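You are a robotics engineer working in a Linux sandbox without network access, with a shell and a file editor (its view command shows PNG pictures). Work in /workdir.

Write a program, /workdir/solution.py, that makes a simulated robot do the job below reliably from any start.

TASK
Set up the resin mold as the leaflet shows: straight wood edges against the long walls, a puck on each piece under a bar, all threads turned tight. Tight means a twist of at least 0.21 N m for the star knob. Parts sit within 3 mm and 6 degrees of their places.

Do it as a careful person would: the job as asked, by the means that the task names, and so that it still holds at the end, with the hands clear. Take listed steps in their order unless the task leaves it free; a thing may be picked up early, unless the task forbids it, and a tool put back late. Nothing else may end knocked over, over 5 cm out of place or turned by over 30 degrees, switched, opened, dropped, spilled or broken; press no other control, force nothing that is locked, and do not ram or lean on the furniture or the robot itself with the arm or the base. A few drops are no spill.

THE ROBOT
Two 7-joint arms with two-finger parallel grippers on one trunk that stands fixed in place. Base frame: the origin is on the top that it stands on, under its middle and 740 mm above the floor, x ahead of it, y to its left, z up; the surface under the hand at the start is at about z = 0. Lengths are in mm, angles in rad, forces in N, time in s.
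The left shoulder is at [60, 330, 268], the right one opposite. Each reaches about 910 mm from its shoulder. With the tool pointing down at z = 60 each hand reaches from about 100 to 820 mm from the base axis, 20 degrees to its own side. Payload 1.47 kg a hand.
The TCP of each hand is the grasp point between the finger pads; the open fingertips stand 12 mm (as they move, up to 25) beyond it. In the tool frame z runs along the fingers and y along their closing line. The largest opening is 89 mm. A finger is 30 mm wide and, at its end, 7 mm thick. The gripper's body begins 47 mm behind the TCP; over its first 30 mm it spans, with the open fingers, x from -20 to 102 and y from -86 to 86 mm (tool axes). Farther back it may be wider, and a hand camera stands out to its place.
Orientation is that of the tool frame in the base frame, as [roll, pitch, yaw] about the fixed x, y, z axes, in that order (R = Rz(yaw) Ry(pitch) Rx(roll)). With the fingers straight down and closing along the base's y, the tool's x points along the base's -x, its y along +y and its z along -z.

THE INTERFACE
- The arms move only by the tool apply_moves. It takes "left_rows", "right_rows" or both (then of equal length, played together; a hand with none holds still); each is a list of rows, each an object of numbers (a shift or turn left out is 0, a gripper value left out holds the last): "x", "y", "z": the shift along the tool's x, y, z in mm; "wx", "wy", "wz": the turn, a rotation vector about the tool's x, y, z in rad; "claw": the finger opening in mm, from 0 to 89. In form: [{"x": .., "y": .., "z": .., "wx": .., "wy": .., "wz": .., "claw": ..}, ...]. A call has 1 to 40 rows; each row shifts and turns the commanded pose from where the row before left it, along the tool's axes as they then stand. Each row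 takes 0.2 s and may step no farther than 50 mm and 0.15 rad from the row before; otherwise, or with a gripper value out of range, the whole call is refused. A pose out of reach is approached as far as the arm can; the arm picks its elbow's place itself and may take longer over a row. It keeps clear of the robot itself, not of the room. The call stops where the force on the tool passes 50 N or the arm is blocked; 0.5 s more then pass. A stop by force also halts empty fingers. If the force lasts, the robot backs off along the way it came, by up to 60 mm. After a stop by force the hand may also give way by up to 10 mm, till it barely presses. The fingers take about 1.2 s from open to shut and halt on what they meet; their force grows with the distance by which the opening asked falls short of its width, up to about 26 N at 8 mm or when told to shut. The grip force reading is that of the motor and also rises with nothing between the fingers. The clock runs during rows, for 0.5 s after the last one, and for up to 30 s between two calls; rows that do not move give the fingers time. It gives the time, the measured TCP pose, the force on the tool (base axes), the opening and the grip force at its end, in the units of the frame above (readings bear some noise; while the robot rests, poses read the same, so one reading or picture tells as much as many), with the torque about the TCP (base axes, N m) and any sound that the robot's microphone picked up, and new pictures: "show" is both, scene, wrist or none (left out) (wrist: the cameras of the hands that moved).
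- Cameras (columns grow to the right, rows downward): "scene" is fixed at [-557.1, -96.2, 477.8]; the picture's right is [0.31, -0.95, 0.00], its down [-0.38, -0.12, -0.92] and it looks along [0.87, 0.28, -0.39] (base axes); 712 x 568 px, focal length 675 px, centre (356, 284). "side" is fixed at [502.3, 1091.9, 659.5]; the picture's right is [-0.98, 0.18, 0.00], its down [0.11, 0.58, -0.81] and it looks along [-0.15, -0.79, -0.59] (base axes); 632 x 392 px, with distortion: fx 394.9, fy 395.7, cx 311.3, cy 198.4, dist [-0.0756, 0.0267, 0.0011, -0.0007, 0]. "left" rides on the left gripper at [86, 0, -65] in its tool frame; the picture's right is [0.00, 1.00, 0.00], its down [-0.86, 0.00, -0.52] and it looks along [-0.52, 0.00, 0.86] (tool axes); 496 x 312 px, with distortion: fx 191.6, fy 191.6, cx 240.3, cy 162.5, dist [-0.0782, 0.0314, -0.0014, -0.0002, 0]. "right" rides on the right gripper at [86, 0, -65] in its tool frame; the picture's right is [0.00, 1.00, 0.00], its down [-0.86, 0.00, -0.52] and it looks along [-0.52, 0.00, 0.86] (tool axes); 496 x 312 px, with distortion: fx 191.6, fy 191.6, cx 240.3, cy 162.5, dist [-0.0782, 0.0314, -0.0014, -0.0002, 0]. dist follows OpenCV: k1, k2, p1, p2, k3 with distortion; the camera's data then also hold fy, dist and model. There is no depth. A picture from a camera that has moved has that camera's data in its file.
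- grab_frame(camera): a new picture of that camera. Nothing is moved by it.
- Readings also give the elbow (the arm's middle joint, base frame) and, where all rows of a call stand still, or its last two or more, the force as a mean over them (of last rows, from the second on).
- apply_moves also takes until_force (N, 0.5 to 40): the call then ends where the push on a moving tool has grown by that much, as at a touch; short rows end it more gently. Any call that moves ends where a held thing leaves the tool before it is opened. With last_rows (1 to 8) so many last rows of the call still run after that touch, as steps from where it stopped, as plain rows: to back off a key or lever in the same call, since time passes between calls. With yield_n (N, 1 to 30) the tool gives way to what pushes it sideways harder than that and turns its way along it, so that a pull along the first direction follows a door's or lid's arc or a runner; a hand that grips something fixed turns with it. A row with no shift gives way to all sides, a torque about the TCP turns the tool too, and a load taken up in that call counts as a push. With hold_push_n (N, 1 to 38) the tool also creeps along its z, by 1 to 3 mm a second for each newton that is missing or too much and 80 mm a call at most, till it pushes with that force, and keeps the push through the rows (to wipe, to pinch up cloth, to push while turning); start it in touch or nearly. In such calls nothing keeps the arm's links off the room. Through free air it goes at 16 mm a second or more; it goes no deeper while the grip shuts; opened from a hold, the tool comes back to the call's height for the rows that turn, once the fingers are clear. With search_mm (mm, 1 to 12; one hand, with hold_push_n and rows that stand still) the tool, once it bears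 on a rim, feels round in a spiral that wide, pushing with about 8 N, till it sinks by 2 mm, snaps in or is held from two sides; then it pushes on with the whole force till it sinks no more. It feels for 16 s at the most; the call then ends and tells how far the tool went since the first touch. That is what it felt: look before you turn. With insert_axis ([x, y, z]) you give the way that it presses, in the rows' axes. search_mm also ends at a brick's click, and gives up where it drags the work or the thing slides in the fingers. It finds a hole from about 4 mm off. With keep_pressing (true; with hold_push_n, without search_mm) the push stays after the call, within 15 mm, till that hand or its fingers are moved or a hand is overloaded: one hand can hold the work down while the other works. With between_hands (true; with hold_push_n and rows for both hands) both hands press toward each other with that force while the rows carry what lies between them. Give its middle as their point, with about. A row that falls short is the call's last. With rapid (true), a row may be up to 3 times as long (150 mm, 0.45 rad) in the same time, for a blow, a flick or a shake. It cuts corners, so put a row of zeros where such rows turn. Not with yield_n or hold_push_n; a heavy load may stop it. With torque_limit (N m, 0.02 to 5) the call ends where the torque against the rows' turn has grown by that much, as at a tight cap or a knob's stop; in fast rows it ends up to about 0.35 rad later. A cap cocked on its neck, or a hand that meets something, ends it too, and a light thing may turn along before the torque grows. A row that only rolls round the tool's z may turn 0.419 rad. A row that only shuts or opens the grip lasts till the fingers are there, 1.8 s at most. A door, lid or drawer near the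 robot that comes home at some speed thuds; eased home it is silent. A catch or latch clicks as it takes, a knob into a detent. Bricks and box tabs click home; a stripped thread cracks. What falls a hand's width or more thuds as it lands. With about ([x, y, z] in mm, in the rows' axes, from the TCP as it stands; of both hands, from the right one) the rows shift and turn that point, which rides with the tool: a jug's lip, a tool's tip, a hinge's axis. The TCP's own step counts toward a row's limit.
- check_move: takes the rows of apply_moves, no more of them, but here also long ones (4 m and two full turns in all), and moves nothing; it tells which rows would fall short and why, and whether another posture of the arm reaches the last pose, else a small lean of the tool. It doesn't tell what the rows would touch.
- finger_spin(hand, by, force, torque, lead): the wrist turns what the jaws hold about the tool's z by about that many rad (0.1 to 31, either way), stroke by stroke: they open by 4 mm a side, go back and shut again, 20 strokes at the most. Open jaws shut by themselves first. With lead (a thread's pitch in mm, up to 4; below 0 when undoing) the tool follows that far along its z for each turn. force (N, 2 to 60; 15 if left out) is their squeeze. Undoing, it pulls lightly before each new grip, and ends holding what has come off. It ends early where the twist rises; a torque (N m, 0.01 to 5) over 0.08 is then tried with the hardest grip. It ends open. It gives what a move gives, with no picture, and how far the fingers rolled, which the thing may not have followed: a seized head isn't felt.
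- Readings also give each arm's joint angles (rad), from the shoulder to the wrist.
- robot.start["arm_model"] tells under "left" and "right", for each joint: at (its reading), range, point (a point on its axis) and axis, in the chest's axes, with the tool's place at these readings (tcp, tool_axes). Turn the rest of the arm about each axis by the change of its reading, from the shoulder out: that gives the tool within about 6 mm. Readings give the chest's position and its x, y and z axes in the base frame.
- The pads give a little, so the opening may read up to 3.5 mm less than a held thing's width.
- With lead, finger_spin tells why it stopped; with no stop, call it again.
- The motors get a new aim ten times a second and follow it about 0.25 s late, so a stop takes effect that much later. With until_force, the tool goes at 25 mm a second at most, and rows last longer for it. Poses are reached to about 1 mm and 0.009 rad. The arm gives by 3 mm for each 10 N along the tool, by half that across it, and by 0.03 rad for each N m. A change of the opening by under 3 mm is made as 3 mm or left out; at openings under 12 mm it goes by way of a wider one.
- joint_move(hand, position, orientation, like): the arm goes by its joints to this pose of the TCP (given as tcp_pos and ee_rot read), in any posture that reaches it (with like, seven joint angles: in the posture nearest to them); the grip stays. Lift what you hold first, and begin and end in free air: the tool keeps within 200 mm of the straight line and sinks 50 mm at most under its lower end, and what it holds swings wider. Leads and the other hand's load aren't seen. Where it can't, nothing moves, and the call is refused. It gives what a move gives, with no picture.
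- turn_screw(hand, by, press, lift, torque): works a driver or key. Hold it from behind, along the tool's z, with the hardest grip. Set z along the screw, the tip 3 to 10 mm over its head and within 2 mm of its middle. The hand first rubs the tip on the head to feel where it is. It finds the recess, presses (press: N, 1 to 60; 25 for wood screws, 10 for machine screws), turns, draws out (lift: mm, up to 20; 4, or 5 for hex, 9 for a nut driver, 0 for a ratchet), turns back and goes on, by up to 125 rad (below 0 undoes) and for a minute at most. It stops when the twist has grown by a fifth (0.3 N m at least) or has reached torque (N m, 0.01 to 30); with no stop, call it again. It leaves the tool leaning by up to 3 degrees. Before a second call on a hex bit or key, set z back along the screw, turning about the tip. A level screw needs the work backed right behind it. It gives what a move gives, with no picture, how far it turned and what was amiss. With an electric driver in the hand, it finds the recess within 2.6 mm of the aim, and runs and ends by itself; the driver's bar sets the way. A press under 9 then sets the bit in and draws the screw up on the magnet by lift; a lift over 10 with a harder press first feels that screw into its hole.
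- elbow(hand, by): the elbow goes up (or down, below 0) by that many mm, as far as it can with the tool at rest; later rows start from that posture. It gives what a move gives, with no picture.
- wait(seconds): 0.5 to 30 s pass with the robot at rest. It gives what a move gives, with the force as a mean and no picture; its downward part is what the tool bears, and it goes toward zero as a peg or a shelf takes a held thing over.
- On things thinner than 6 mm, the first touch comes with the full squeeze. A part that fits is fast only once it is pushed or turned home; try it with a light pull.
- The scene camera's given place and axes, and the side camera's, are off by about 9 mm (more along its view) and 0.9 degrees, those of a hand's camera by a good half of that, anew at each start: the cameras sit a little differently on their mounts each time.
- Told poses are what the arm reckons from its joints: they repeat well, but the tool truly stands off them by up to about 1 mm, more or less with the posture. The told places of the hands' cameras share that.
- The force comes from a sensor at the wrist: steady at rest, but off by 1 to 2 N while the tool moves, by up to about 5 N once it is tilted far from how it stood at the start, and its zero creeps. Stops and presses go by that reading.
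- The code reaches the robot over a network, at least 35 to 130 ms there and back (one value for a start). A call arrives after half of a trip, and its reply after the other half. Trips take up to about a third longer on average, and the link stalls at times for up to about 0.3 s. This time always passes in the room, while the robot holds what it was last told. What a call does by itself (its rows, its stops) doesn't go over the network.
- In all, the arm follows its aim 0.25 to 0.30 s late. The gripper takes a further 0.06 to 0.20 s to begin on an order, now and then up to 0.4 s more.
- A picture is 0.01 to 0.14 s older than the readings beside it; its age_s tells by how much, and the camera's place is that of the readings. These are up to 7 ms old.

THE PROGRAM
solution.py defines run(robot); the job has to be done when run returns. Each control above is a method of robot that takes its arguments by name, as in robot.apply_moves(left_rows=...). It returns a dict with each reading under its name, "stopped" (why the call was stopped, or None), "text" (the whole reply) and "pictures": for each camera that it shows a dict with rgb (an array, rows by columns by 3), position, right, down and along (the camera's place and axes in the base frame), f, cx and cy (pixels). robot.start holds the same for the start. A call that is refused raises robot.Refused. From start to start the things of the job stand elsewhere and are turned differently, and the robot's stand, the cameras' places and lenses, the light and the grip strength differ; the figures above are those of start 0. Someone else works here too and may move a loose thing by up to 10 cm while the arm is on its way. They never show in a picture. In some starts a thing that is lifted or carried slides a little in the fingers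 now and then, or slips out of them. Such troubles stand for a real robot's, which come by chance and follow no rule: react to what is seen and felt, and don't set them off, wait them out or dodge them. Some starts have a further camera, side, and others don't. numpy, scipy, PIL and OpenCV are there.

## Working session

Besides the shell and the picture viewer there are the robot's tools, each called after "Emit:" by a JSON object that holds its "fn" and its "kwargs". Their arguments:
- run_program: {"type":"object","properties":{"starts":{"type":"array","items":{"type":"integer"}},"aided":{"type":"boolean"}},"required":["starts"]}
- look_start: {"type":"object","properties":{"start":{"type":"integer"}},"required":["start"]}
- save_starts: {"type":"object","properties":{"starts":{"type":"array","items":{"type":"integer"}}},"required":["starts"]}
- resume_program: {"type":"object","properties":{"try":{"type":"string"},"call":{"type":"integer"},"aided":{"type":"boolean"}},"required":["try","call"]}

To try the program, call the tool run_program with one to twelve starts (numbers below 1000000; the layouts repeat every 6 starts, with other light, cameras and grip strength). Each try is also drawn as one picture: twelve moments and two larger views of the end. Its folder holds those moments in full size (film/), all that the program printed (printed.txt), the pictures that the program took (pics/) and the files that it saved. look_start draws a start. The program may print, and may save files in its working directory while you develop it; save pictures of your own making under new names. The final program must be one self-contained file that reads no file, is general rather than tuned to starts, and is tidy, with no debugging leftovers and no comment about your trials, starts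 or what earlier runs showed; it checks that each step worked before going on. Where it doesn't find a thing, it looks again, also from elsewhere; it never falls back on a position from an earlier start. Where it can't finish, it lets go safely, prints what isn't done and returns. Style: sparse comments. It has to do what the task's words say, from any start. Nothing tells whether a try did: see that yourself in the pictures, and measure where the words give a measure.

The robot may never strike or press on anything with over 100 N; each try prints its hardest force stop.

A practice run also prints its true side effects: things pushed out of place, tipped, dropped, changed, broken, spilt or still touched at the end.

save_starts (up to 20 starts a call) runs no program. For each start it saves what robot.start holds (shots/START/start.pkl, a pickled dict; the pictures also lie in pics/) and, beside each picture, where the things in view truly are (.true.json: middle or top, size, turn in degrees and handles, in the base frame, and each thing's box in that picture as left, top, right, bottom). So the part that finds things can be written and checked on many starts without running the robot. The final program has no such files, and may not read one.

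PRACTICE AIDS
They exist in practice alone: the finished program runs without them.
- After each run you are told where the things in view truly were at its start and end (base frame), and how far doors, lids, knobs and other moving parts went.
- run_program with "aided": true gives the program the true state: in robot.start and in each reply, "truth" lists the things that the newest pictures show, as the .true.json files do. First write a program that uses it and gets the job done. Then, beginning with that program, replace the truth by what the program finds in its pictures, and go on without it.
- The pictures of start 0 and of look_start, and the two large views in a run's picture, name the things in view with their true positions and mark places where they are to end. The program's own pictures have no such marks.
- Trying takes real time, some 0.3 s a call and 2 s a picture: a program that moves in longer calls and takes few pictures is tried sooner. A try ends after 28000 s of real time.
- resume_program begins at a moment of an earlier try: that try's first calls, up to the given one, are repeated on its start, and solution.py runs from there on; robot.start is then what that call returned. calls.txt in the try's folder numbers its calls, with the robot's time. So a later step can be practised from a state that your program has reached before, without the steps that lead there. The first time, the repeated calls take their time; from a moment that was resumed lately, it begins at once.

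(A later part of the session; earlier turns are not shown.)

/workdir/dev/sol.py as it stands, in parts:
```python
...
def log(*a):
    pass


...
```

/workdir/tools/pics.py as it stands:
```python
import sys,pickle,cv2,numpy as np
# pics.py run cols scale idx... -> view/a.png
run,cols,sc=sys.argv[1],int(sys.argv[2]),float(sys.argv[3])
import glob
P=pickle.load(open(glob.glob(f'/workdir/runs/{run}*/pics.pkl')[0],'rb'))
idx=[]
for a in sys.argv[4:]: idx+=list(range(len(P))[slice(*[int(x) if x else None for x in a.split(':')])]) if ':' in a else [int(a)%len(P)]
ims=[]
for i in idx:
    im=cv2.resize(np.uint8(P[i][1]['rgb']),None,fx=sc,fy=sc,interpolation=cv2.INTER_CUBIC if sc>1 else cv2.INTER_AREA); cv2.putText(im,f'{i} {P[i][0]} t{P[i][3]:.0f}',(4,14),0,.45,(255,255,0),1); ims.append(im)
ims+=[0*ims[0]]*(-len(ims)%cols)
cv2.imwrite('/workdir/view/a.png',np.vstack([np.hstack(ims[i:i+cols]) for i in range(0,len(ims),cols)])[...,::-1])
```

View /workdir/view/a.png

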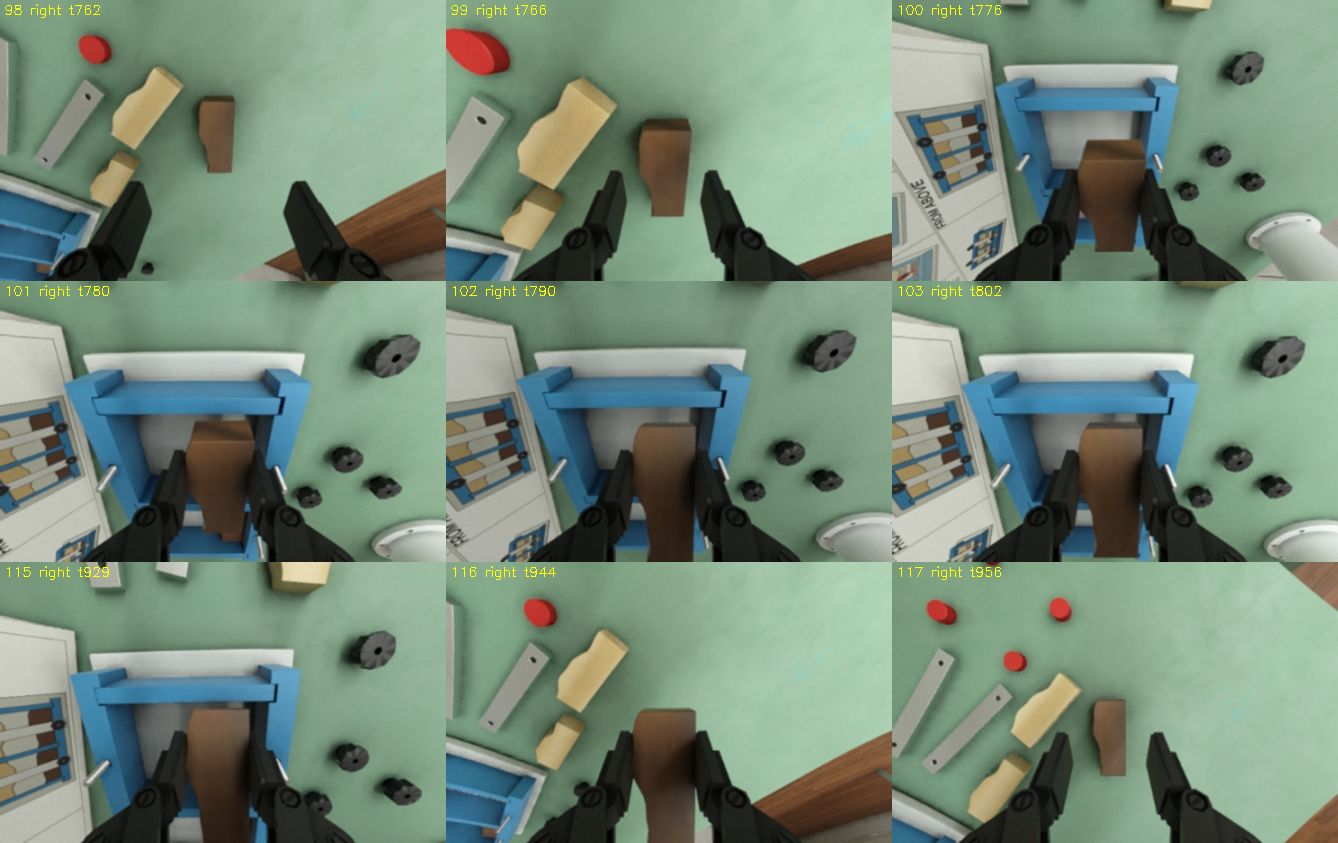

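```bash
cd /workdir; cat > tools/held.py <<'EOF'
import sys,re,glob,numpy as np
from collections import defaultdict
D=defaultdict(list)
for f in sorted(sum([glob.glob(f'/workdir/runs/{r}_*/log.txt') for r in sys.argv[1:]],[])):
    cur=None
    for l in open(f):
        m=re.match(r'c(\d+) p\d+ (.*?) (left|right) \[.*-> .* (slot|spot)',l)
        if m: cur=dict(run=f.split('/')[-2],c=m[1],slot=m[4]=='slot',held=[],left=[]); D[m[2]].append(cur); continue
        if ' @' in l or 'trouble' in l: cur=None
        if not cur: continue
        m=re.match(r'c\d+ p\d+ held \[(.*?)\|(.*?)\] (\d+) \[(.*?)\|(.*?)\] (\d+)',l)
        if m: cur['held'].append([*map(float,m[1].split()),*map(float,m[2].split()),int(m[3]),*map(float,m[4].split()),*map(float,m[5].split()),int(m[6])])
        m=re.match(r'c\d+ p\d+ left ([-\d.]+)$',l)
        if m: cur['left'].append((len(cur['held']),float(m[1])))
for k,L in D.items():
    L=[c for c in L if c['slot'] and len(c['held'])>1]
    ok=[c for c in L if len(c['held'])==2]
    H=np.array([c['held'] for c in ok])
    print(k,len(L),'first try',len(ok))
    np.set_printoptions(precision=1,suppress=True,linewidth=160)
    print('  mean',H[:,0].mean(0),'\n  std ',H[:,0].std(0),'\n  std2',H[:,1].std(0),' ratio',np.percentile(H[:,1,6]/H[:,0,6],[2,50,98]))
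    for c in L:
        if len(c['held'])>2 or abs(c['held'][0][7])>1.6: print('   ',c['run'],c['c'],len(c['held']),[np.array(h)[[0,2,6,7,9,11,13]].tolist() for h in c['held'][:3]],c['left'][:3])
EOF
python tools/held.py 021 028 029 | cut -c1-260
```

```text
long wall 46 first try 36
  mean [ -0.2   0.    0.1   0.   -0.1  -0.6 119.6  -0.3  -0.   -0.    0.    0.4  -0.8 128.1] 
  std  [ 0.5  0.2  0.1  0.   0.5  1.8 18.8  0.8  0.2  0.9  0.4  6.8  2.2 16.7] 
  std2 [ 0.1  0.   0.1  0.   0.6  0.5 17.9  0.4  0.1  0.3  0.2  4.8  0.7 16.6]  ratio [0.9 1.  1.5]
    021_start54 50 2 [[-1.3, 0.2, 139.0, -2.1, 0.1, 7.0, 149.0], [-0.3, 0.0, 142.0, -0.8, -0.0, 7.0, 147.0]] [(2, 0.17)]
    021_start55 46 3 [[-0.7, -0.2, 96.0, -1.4, -0.8, 4.0, 102.0], [-0.3, -0.3, 103.0, -0.7, -0.6, 4.0, 104.0], [-0.1, -0.1, 105.0, -0.4, -0.3, 5.0, 104.0]] [(2, 63.35), (2, 63.35), (3, 0.12)]
    021_start56 60 3 [[0.0, 0.2, 126.0, -0.6, 1.3, 1.0, 137.0], [-0.0, 0.2, 132.0, -0.6, 1.0, -1.0, 139.0], [-0.1, 0.3, 142.0, -0.6, 0.8, 0.0, 143.0]] [(2, 63.12), (2, 62.72), (3, 0.64)]
    028_start62 68 3 [[0.2, -0.2, 130.0, -0.0, -1.1, -2.0, 142.0], [0.0, -0.2, 132.0, -0.2, -0.8, -3.0, 140.0], [-0.0, -0.1, 137.0, -0.2, -0.6, -2.0, 141.0]] [(2, 64.59), (2, 64.49), (3, 1.01)]
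    028_start65 46 4 [[-0.7, 0.0, 121.0, -1.3, 0.4, 11.0, 137.0], [-0.1, 0.1, 118.0, 0.2, 1.1, 2.0, 137.0], [-0.1, 0.1, 131.0, -0.2, 0.5, 6.0, 139.0]] [(2, 62.79), (2, 62.79), (3, 64.01)]
    028_start65 77 8 [[0.1, 0.3, 139.0, -0.2, 0.8, 1.0, 140.0], [-0.1, 0.2, 140.0, -0.3, 0.5, 2.0, 139.0], [-0.1, 0.1, 138.0, -0.2, 0.3, 1.0, 139.0]] [(2, 62.94), (2, 62.84), (3, 62.6)]
    028_start66 72 4 [[-0.6, 0.1, 93.0, -1.1, 0.0, 4.0, 102.0], [-0.2, 0.1, 103.0, -0.3, 0.1, 3.0, 103.0], [0.0, -0.0, 97.0, -0.2, 0.0, 3.0, 100.0]] [(2, 62.76), (2, 62.96), (3, 63.88)]
    028_start66 103 8 [[-0.1, -0.1, 51.0, 1.0, -4.0, -9.0, 113.0], [-0.0, -0.0, 118.0, -0.0, -0.1, 0.0, 119.0], [0.0, 0.0, 117.0, -0.0, 0.0, 1.0, 116.0]] [(2, 62.95), (2, 62.85), (3, 62.71)]
    028_start68 69 7 [[0.6, 0.4, 115.0, 0.1, 1.3, 4.0, 130.0], [0.1, 0.3, 133.0, -0.4, 0.9, 2.0, 132.0], [-0.1, 0.2, 132.0, -0.6, 0.6, 3.0, 133.0]] [(2, 63.39), (2, 63.29), (3, 64.11)]
    028_start70 53 2 [[-0.7, -0.0, 137.0, -1.7, -0.8, 6.0, 142.0], [-0.2, -0.0, 144.0, -0.4, -0.3, -1.0, 144.0]] [(2, 0.73)]
    028_start71 68 8 [[0.2, 0.3, 131.0, -0.3, 0.9, 3.0, 129.0], [-0.1, 0.2, 130.0, -0.4, 0.6, 2.0, 128.0], [-0.1, 0.1, 129.0, -0.3, 0.4, 1.0, 130.0]] [(2, 62.66), (2, 62.46), (3, 62.66)]
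    029_start1 68 2 [[0.8, 0.2, 106.0, 1.7, 0.0, -10.0, 118.0], [0.2, 0.0, 119.0, 0.7, -0.0, -8.0, 129.0]] [(2, 0.81)]
    029_start2 68 3 [[0.3, 0.3, 133.0, -0.2, 1.2, 2.0, 134.0], [0.1, 0.2, 130.0, -0.5, 0.9, 0.0, 131.0], [-0.0, 0.2, 133.0, -0.6, 0.7, 2.0, 132.0]] [(2, 62.79), (2, 62.79), (3, 0.71)]
cross wall 67 first try 60
  mean [-0.2 -0.   0.   0.1  0.  -0.4 36.9 -0.5 -0.  -0.1  0.1  3.6 -0.7 42. ] 
  std  [ 0.3  0.3  0.1  0.2  0.3  1.2  7.   1.   0.2  1.3  0.5 17.   2.4  4.1] 
  std2 [0.2 0.  0.1 0.  0.2 0.2 5.1 0.3 0.  0.6 0.  5.8 0.8 4. ]  ratio [0.8 1.  2.4]
    021_start54 104 5 [[-0.4, 0.1, 38.0, -0.2, 0.9, -5.0, 44.0], [-0.2, 0.1, 39.0, -0.2, 0.5, 0.0, 44.0], [-0.1, 0.0, 41.0, 0.4, 0.8, -2.0, 42.0]] [(2, 38.44), (2, 38.04), (3, 38.32)]
    021_start55 122 2 [[-0.0, -0.0, 34.0, 3.4, -0.5, 28.0, 40.0], [-0.0, -0.0, 34.0, -0.0, -1.0, 3.0, 34.0]] [(2, 0.25)]
    021_start59 85 4 [[-0.5, 0.1, 41.0, -0.4, 0.4, -1.0, 41.0], [-0.1, 0.1, 42.0, -0.0, 0.3, -1.0, 42.0], [-0.0, 0.0, 41.0, 0.2, 0.3, -1.0, 40.0]] [(2, 37.95), (2, 37.45), (3, 38.16)]
    028_start62 93 3 [[0.0, -0.1, 43.0, -0.2, -0.3, 2.0, 43.0], [-0.0, -0.0, 44.0, -0.1, -0.1, 1.0, 44.0], [-0.0, -0.1, 44.0, -0.1, -0.2, -0.0, 44.0]] [(2, 38.04), (2, 37.64), (3, 37.48)]
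    028_start62 140 2 [[-0.6, 0.1, 32.0, -1.9, -0.9, 9.0, 38.0], [-0.2, 0.0, 35.0, -1.2, -0.8, 8.0, 40.0]] [(2, 0.4)]
    028_start66 175 5 [[0.1, -0.1, 34.0, -0.1, -0.6, 2.0, 34.0], [-0.0, -0.0, 30.0, -1.3, -0.7, 3.0, 32.0], [0.1, -0.1, 37.0, -0.2, -0.7, 6.0, 38.0]] [(2, 36.65), (2, 36.15), (3, 37.97)]
    028_start71 119 4 [[-0.6, 0.0, 37.0, -0.9, 0.8, -4.0, 43.0], [-0.7, 0.1, 37.0, -1.4, -0.1, 8.0, 38.0], [-0.1, 0.0, 39.0, 0.2, 0.5, -2.0, 44.0]] [(2, 37.5), (2, 37.2), (3, 38.48)]
    028_start72 106 2 [[-0.0, -0.0, 22.0, -1.7, 0.3, 4.0, 35.0], [-0.0, 0.0, 42.0, 0.0, 0.1, 0.0, 42.0]] [(2, 0.05)]
    029_start0 284 3 [[-0.0, -0.1, 33.0, 3.7, -3.1, 31.0, 46.0], [0.1, -0.1, 44.0, -0.3, -0.5, 1.0, 44.0], [-0.0, -0.0, 44.0, 4.6, 2.0, 58.0, 48.0]] [(2, 44.3), (3, 4.44), (3, 4.44)]
    029_start5 167 4 [[-0.4, 0.1, 41.0, -0.5, 0.2, 2.0, 40.0], [-0.1, 0.0, 41.0, -0.1, 0.3, 2.0, 42.0], [-0.1, 0.0, 41.0, 0.1, 0.3, -3.0, 40.0]] [(2, 37.61), (2, 37.31), (3, 37.93)]
    029_start5 225 2 [[-0.0, -0.0, 21.0, -5.1, 1.8, 3.0, 37.0], [0.0, -0.0, 36.0, 0.1, 1.0, 6.0, 40.0]] [(2, -0.24)]
walnut piece 43 first try 40
  mean [ 0.1  0.1  0.1  0.  -0.   0.1 66.5 -0.5  0.2  0.2 -0.3 -4.3  0.2 74.3] 
  std  [ 0.5  0.3  0.1  0.   0.6  1.  13.3  0.9  0.5  1.6  0.7 37.6  2.9 10.7] 
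  std2 [ 0.2  0.2  0.1  0.2  0.3  0.8  9.4  1.   0.3  1.1  0.4 16.6  2.4  7.5]  ratio [0.7 0.9 1.8]
    021_start54 180 2 [[0.2, -0.1, 56.0, -2.0, -1.7, 17.0, 72.0], [0.1, -0.0, 53.0, -2.0, -1.5, 16.0, 71.0]] [(2, 0.07)]
    021_start55 165 5 [[0.2, -0.1, 64.0, 0.1, 0.4, 16.0, 79.0], [0.3, -0.0, 57.0, -0.3, 0.7, 17.0, 66.0], [0.0, 0.0, 15.0, 6.4, 1.4, -218.0, 30.0]] [(2, 13.29), (2, 13.39), (3, 20.8)]
    028_start68 190 4 [[-0.1, 0.2, 35.0, -3.9, -2.3, 30.0, 64.0], [-0.0, 0.0, 69.0, 1.9, 2.1, -30.0, 69.0], [-0.0, 0.0, 1.0, 1.1, -0.6, 16.0, 5.0]] [(2, 20.85), (2, 20.95), (3, 19.78)]
    028_start69 149 2 [[-0.5, 0.0, 75.0, -1.8, -1.5, 14.0, 77.0], [-0.1, -0.1, 62.0, -1.5, -1.7, 18.0, 75.0]] [(2, 0.55)]
    028_start72 147 2 [[-0.0, -0.0, 40.0, -3.5, 2.6, 15.0, 87.0], [0.0, 0.1, 70.0, -0.1, 0.3, 1.0, 70.0]] [(2, 1.96)]
    029_start3 362 16 [[0.4, -0.2, 64.0, -2.1, -2.3, 16.0, 76.0], [-0.0, 0.0, 56.0, -2.4, -1.1, 24.0, 65.0], [0.0, 0.0, 2.0, -0.4, 4.6, 14.0, 27.0]] [(2, 13.94), (2, 13.74), (3, 17.29)]
maple piece 40 first try 40
  mean [-0.3  0.1  0.1  0.  -0.2 -0.1 70.7 -0.3  0.1  0.1  0.1  8.7  0.5 80.7] 
  std  [ 0.5  0.3  0.1  0.2  0.4  1.2 18.2  0.9  0.3  1.   0.4 30.1  3.3  7.5] 
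  std2 [ 0.1  0.1  0.1  0.   0.5  0.9  8.8  0.4  0.1  0.6  0.2 11.5  2.4  7.8]  ratio [0.7 1.  2.6]
    028_start69 242 2 [[-0.6, 0.1, 30.0, -2.0, -2.5, 108.0, 82.0], [0.1, 0.0, 74.0, -0.0, -0.2, 5.0, 74.0]] [(2, 0.5)]
    028_start73 246 2 [[-0.8, 0.1, 26.0, -2.3, -2.6, 118.0, 88.0], [0.3, 0.0, 78.0, 0.4, 0.3, 3.0, 76.0]] [(2, 0.4)]
    029_start0 499 2 [[-1.1, -0.0, 50.0, -2.0, -0.3, 32.0, 66.0], [-0.1, 0.0, 45.0, -0.8, -0.3, 31.0, 59.0]] [(2, -0.11)]
    029_start3 536 2 [[-0.7, 0.1, 42.0, -1.7, -2.3, 60.0, 79.0], [0.2, -0.0, 72.0, 0.1, -0.2, 6.0, 75.0]] [(2, 0.44)]
    029_start4 295 2 [[-0.0, 0.1, 59.0, 1.9, -0.8, -24.0, 84.0], [-0.0, 0.0, 65.0, -0.0, 0.0, -1.0, 64.0]] [(2, -1.45)]
puck 73 first try 73
  mean [-0.2  0.   0.   0.   0.   0.  12.5 -0.4  0.   0.2  0.   0.   0.  14.4] 
  std  [0.2 0.1 0.1 0.  0.  0.  3.8 0.7 0.1 0.9 0.  0.  0.  1.9] 
  std2 [0.2 0.1 0.1 0.  0.  0.  3.  0.7 0.1 0.9 0.  0.  0.  2.4]  ratio [0.7 1.1 4.2]
    021_start57 262 2 [[-0.1, 0.0, 8.0, -1.7, -1.7, 0.0, 16.0], [-0.1, -0.0, 17.0, -0.8, -1.0, 0.0, 17.0]] [(2, -1.81)]
    021_start58 274 2 [[-0.2, 0.0, 9.0, -1.8, -1.8, 0.0, 13.0], [-0.1, 0.0, 8.0, -2.4, -1.9, 0.0, 13.0]] [(2, 0.57)]
    021_start58 312 2 [[-0.5, 0.1, 8.0, -1.9, 0.2, 0.0, 9.0], [-0.1, 0.0, 13.0, -1.8, -1.7, 0.0, 16.0]] [(2, -0.21)]
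    021_start59 348 2 [[-0.3, 0.1, 6.0, -2.3, -1.2, 0.0, 12.0], [-0.1, -0.0, 16.0, -0.8, -1.0, 0.0, 18.0]] [(2, -0.98)]
clamp bar 34 first try 33
  mean [ -0.2  -0.1   0.1   0.    0.5  -0.4 109.9  -0.1  -0.    0.2   0.    5.7  -0.5 115.2] 
  std  [ 0.3  0.2  0.1  0.   0.5  2.1 19.6  0.5  0.2  0.5  0.   3.7  2.5 17.9] 
  std2 [ 0.2  0.   0.1  0.   0.5  0.6 18.4  0.5  0.1  0.5  0.   3.8  1.  16.3]  ratio [1.  1.  1.3]
    021_start57 320 5 [[0.3, 0.2, 122.0, 0.6, 0.5, 2.0, 126.0], [0.1, 0.1, 125.0, 0.2, 0.2, 1.0, 123.0], [0.0, 0.2, 118.0, 0.1, 0.3, 4.0, 122.0]] [(2, 21.99), (2, 21.89), (3, 22.62)]
star knob 66 first try 59
  mean [-0.2  0.   0.1  0.   0.   0.  23.6  0.4  0.   1.   0.   0.   0.  26.7] 
  std  [0.2 0.1 0.1 0.  0.  0.  7.3 0.6 0.2 0.9 0.  0.  0.  5.3] 
  std2 [0.1 0.1 0.1 0.  0.  0.  5.1 0.5 0.2 0.4 0.  0.  0.  4.8]  ratio [0.8 1.  3.1]
    021_start57 407 5 [[-0.3, 0.1, 34.0, 0.4, 0.7, 0.0, 32.0], [-0.0, 0.0, 29.0, 0.4, 0.4, 0.0, 31.0], [-0.0, 0.0, 29.0, 1.4, 1.2, 0.0, 31.0]] [(2, 6.22), (2, 6.12), (3, 6.54)]
    021_start59 426 5 [[-0.1, 0.1, 27.0, 1.2, 1.3, 0.0, 29.0], [-0.1, 0.0, 29.0, 1.3, 1.3, 0.0, 29.0], [0.0, 0.0, 27.0, 1.2, 1.1, 0.0, 29.0]] [(2, 6.24), (2, 6.14), (3, 6.71)]
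    028_start64 502 5 [[-0.2, 0.1, 21.0, 0.8, 1.3, 0.0, 25.0], [-0.1, 0.1, 18.0, 1.0, 1.2, 0.0, 22.0], [-0.2, 0.1, 25.0, 0.7, 1.0, 0.0, 25.0]] [(2, 5.68), (2, 5.38), (3, 7.55)]
    028_start73 429 5 [[-0.5, 0.2, 26.0, -0.1, 0.9, 0.0, 26.0], [-0.2, 0.1, 31.0, -0.4, -0.0, 0.0, 30.0], [0.0, 0.0, 28.0, 0.6, 0.6, 0.0, 27.0]] [(2, 5.74), (2, 5.74), (3, 6.26)]
    029_start2 749 3 [[-0.4, 0.1, 12.0, 0.0, 1.3, -0.0, 25.0], [-0.3, 0.1, 22.0, 0.4, 1.1, 0.0, 25.0], [-0.1, 0.0, 14.0, 1.0, 1.6, 0.0, 19.0]] [(2, 5.78), (2, 5.28), (3, 5.9)]
    029_start2 797 5 [[-0.0, 0.0, 22.0, 1.4, 1.5, -0.0, 28.0], [-0.1, 0.1, 30.0, 0.5, 0.7, 0.0, 31.0], [-0.0, 0.0, 26.0, 1.6, 1.5, 0.0, 30.0]] [(2, 5.74), (2, 5.34), (3, 6.09)]
    029_start2 859 5 [[-0.3, 0.1, 33.0, 0.7, 1.4, -0.0, 32.0], [-0.1, 0.1, 31.0, 0.9, 1.2, 0.0, 31.0], [0.1, -0.0, 28.0, 1.8, 1.8, -0.0, 32.0]] [(2, 6.93), (2, 6.33), (3, 7.46)]/workdir/tools/held.py:21: RuntimeWarning: divide by zero encountered in divide
  print('  mean',H[:,0].mean(0),'\n  std ',H[:,0].std(0),'\n  std2',H[:,1].std(0),' ratio',np.percentile(H[:,1,6]/H[:,0,6],[2,50,98]))
```

```bash
cd /workdir; sed -n '/^c539 /,/^c553 p134 found/p' runs/029_start4/log.txt | cut -c1-170 | head -40;  sed -n '/^c620 /,/^c655 /p' runs/029_start4/log.txt | cut -c1-170 | head -30; python tools/pics.py 029_start4 3 0.9 130 132 133 134 147 148 149 150 151
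```

```text
c539 p129 LETTING GO star knob [306.7 219 114.8] [0 -0 1]
c541 p129 trouble the star knob slipped out
c545 p130 mold 1.45 [65, 65] [1.3 -10.1 0.0|0 0 -0]
c547 p131 @
c549 p132 traces star knob [306.4 218.8] 68
c551 p133 traces star knob [345.9 183.9] 68
c553 p134 traces star knob [348.8 180.3] 68
c553 p134 rests True [0.87 0.87 0.76 0.76 0.83 0.84 0.88 0.83] [1 1 0 0 -1 -1 0.66 0.66]
c553 p134 rests False [1.4 1.39 1.39 1.39 1.39 1.39 1.38 1.24] [0.93 0.92 0.9 -0.82 0.9 0.9 0.92 -0.63]
c553 p134 free 0 0.88 False
c553 p134 found star knob [354 169.1 12.57] [0.75 0 0.66] -0.30 [0.89 0 0.03]
c620 p144 base [0.1 -0.2 0.2|0 -0 2] 304 [0.22 0.25]
c620 p144 free z [-0.0 -0.0 0.7|-0 -4 -0]
c620 p144 left at [0.4 0.2 0.0|0 0 -0] 29 [1 1]
c620 p144 @
c620 p144 trouble no hand can bring a star knob to its place
c624 p145 mold 1.44 [54, 54] [0.6 -7.5 0.0|0 0 -3]
c626 p146 @
c629 p147 traces star knob [354 169.1] 59
c631 p148 traces star knob [392.6 221.8] 75
c633 p149 traces star knob [342.3 190.7] 77
c633 p149 rests True [0.63 0.63 0.74 0.72 0.6 0.6 0.6 0.64] [1 1 0 0 -1 -1 0.66 0.66]
c633 p149 rests False [1.04 1.03 1.05 1.04 1.07 1.07 1.07 1.05] [0.78 0.79 0.62 -0.64 0.63 0.65 0.6 0.96]
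c633 p149 free 1.07 0.74 True
c633 p149 found star knob [324.8 207.9 57.82] [0.76 -0 0.65] 2.93 [1.09 0 0.11]
c633 p149 star knob left [317 209] -> [220 40] spot 8.10 3.30 2.40 [0.47 -0.03 0.11 2.56 -0.32 0.94 0.97] [1.88 0.4 -0.52 2.29 -0.33 1.1 2.63] [0 0 1] [0 0 1] [0.68 0 -0.
c644 p152 held [-0.0 -0.0 0.0|-0 0 0] 2 [2.1 0.1 -1.9|-0 0 0] 7
c644 p152 off [2.5 0.2 2.3|2 1 5]
c647 p152 left 8.44
c650 p153 @
c650 p153 star knob left [218 42] -> [358 289] slot 0.00 1.90 2.30 [1.26 -0.02 -0.2 2.76 -0.01 0.4 2.12] [0.27 -0.35 -0.15 2.81 -0.08 0.68 2.56]
c662 p156 held [-0.0 -0.0 0.0|0 0 0] 18 [0.2 -0.1 0.3|0 0 0] 17
c662 p156 base [-0.4 5.1 0.3|-0 0 -1] 210 [0.24 0.46]
c662 p156 off [5.3 0.1 0.0|4 2 1]
c665 p157 held [-0.0 0.0 0.0|-0 0 -0] 21 [0.5 -0.0 0.4|-0 0 -0] 22
c665 p157 base [0.1 1.4 0.3|0 -0 1] 218 [0.24 0.4]
c665 p157 off [1.1 0.4 0.0|-4 -3 2]
c667 p157 left -0.85
c669 p157 stroke [362.4 284.9 100.2] 1.81 29.70 [-1.7 1 -0.4]
c671 p157 stroke [362.5 284.6 99.5] 1.80 29.70 [-1.2 0.9 -0.1]
c673 p157 stroke [362.5 284.7 99.2] 1.80 29.70 [-0.1 0.9 -0.4]
```

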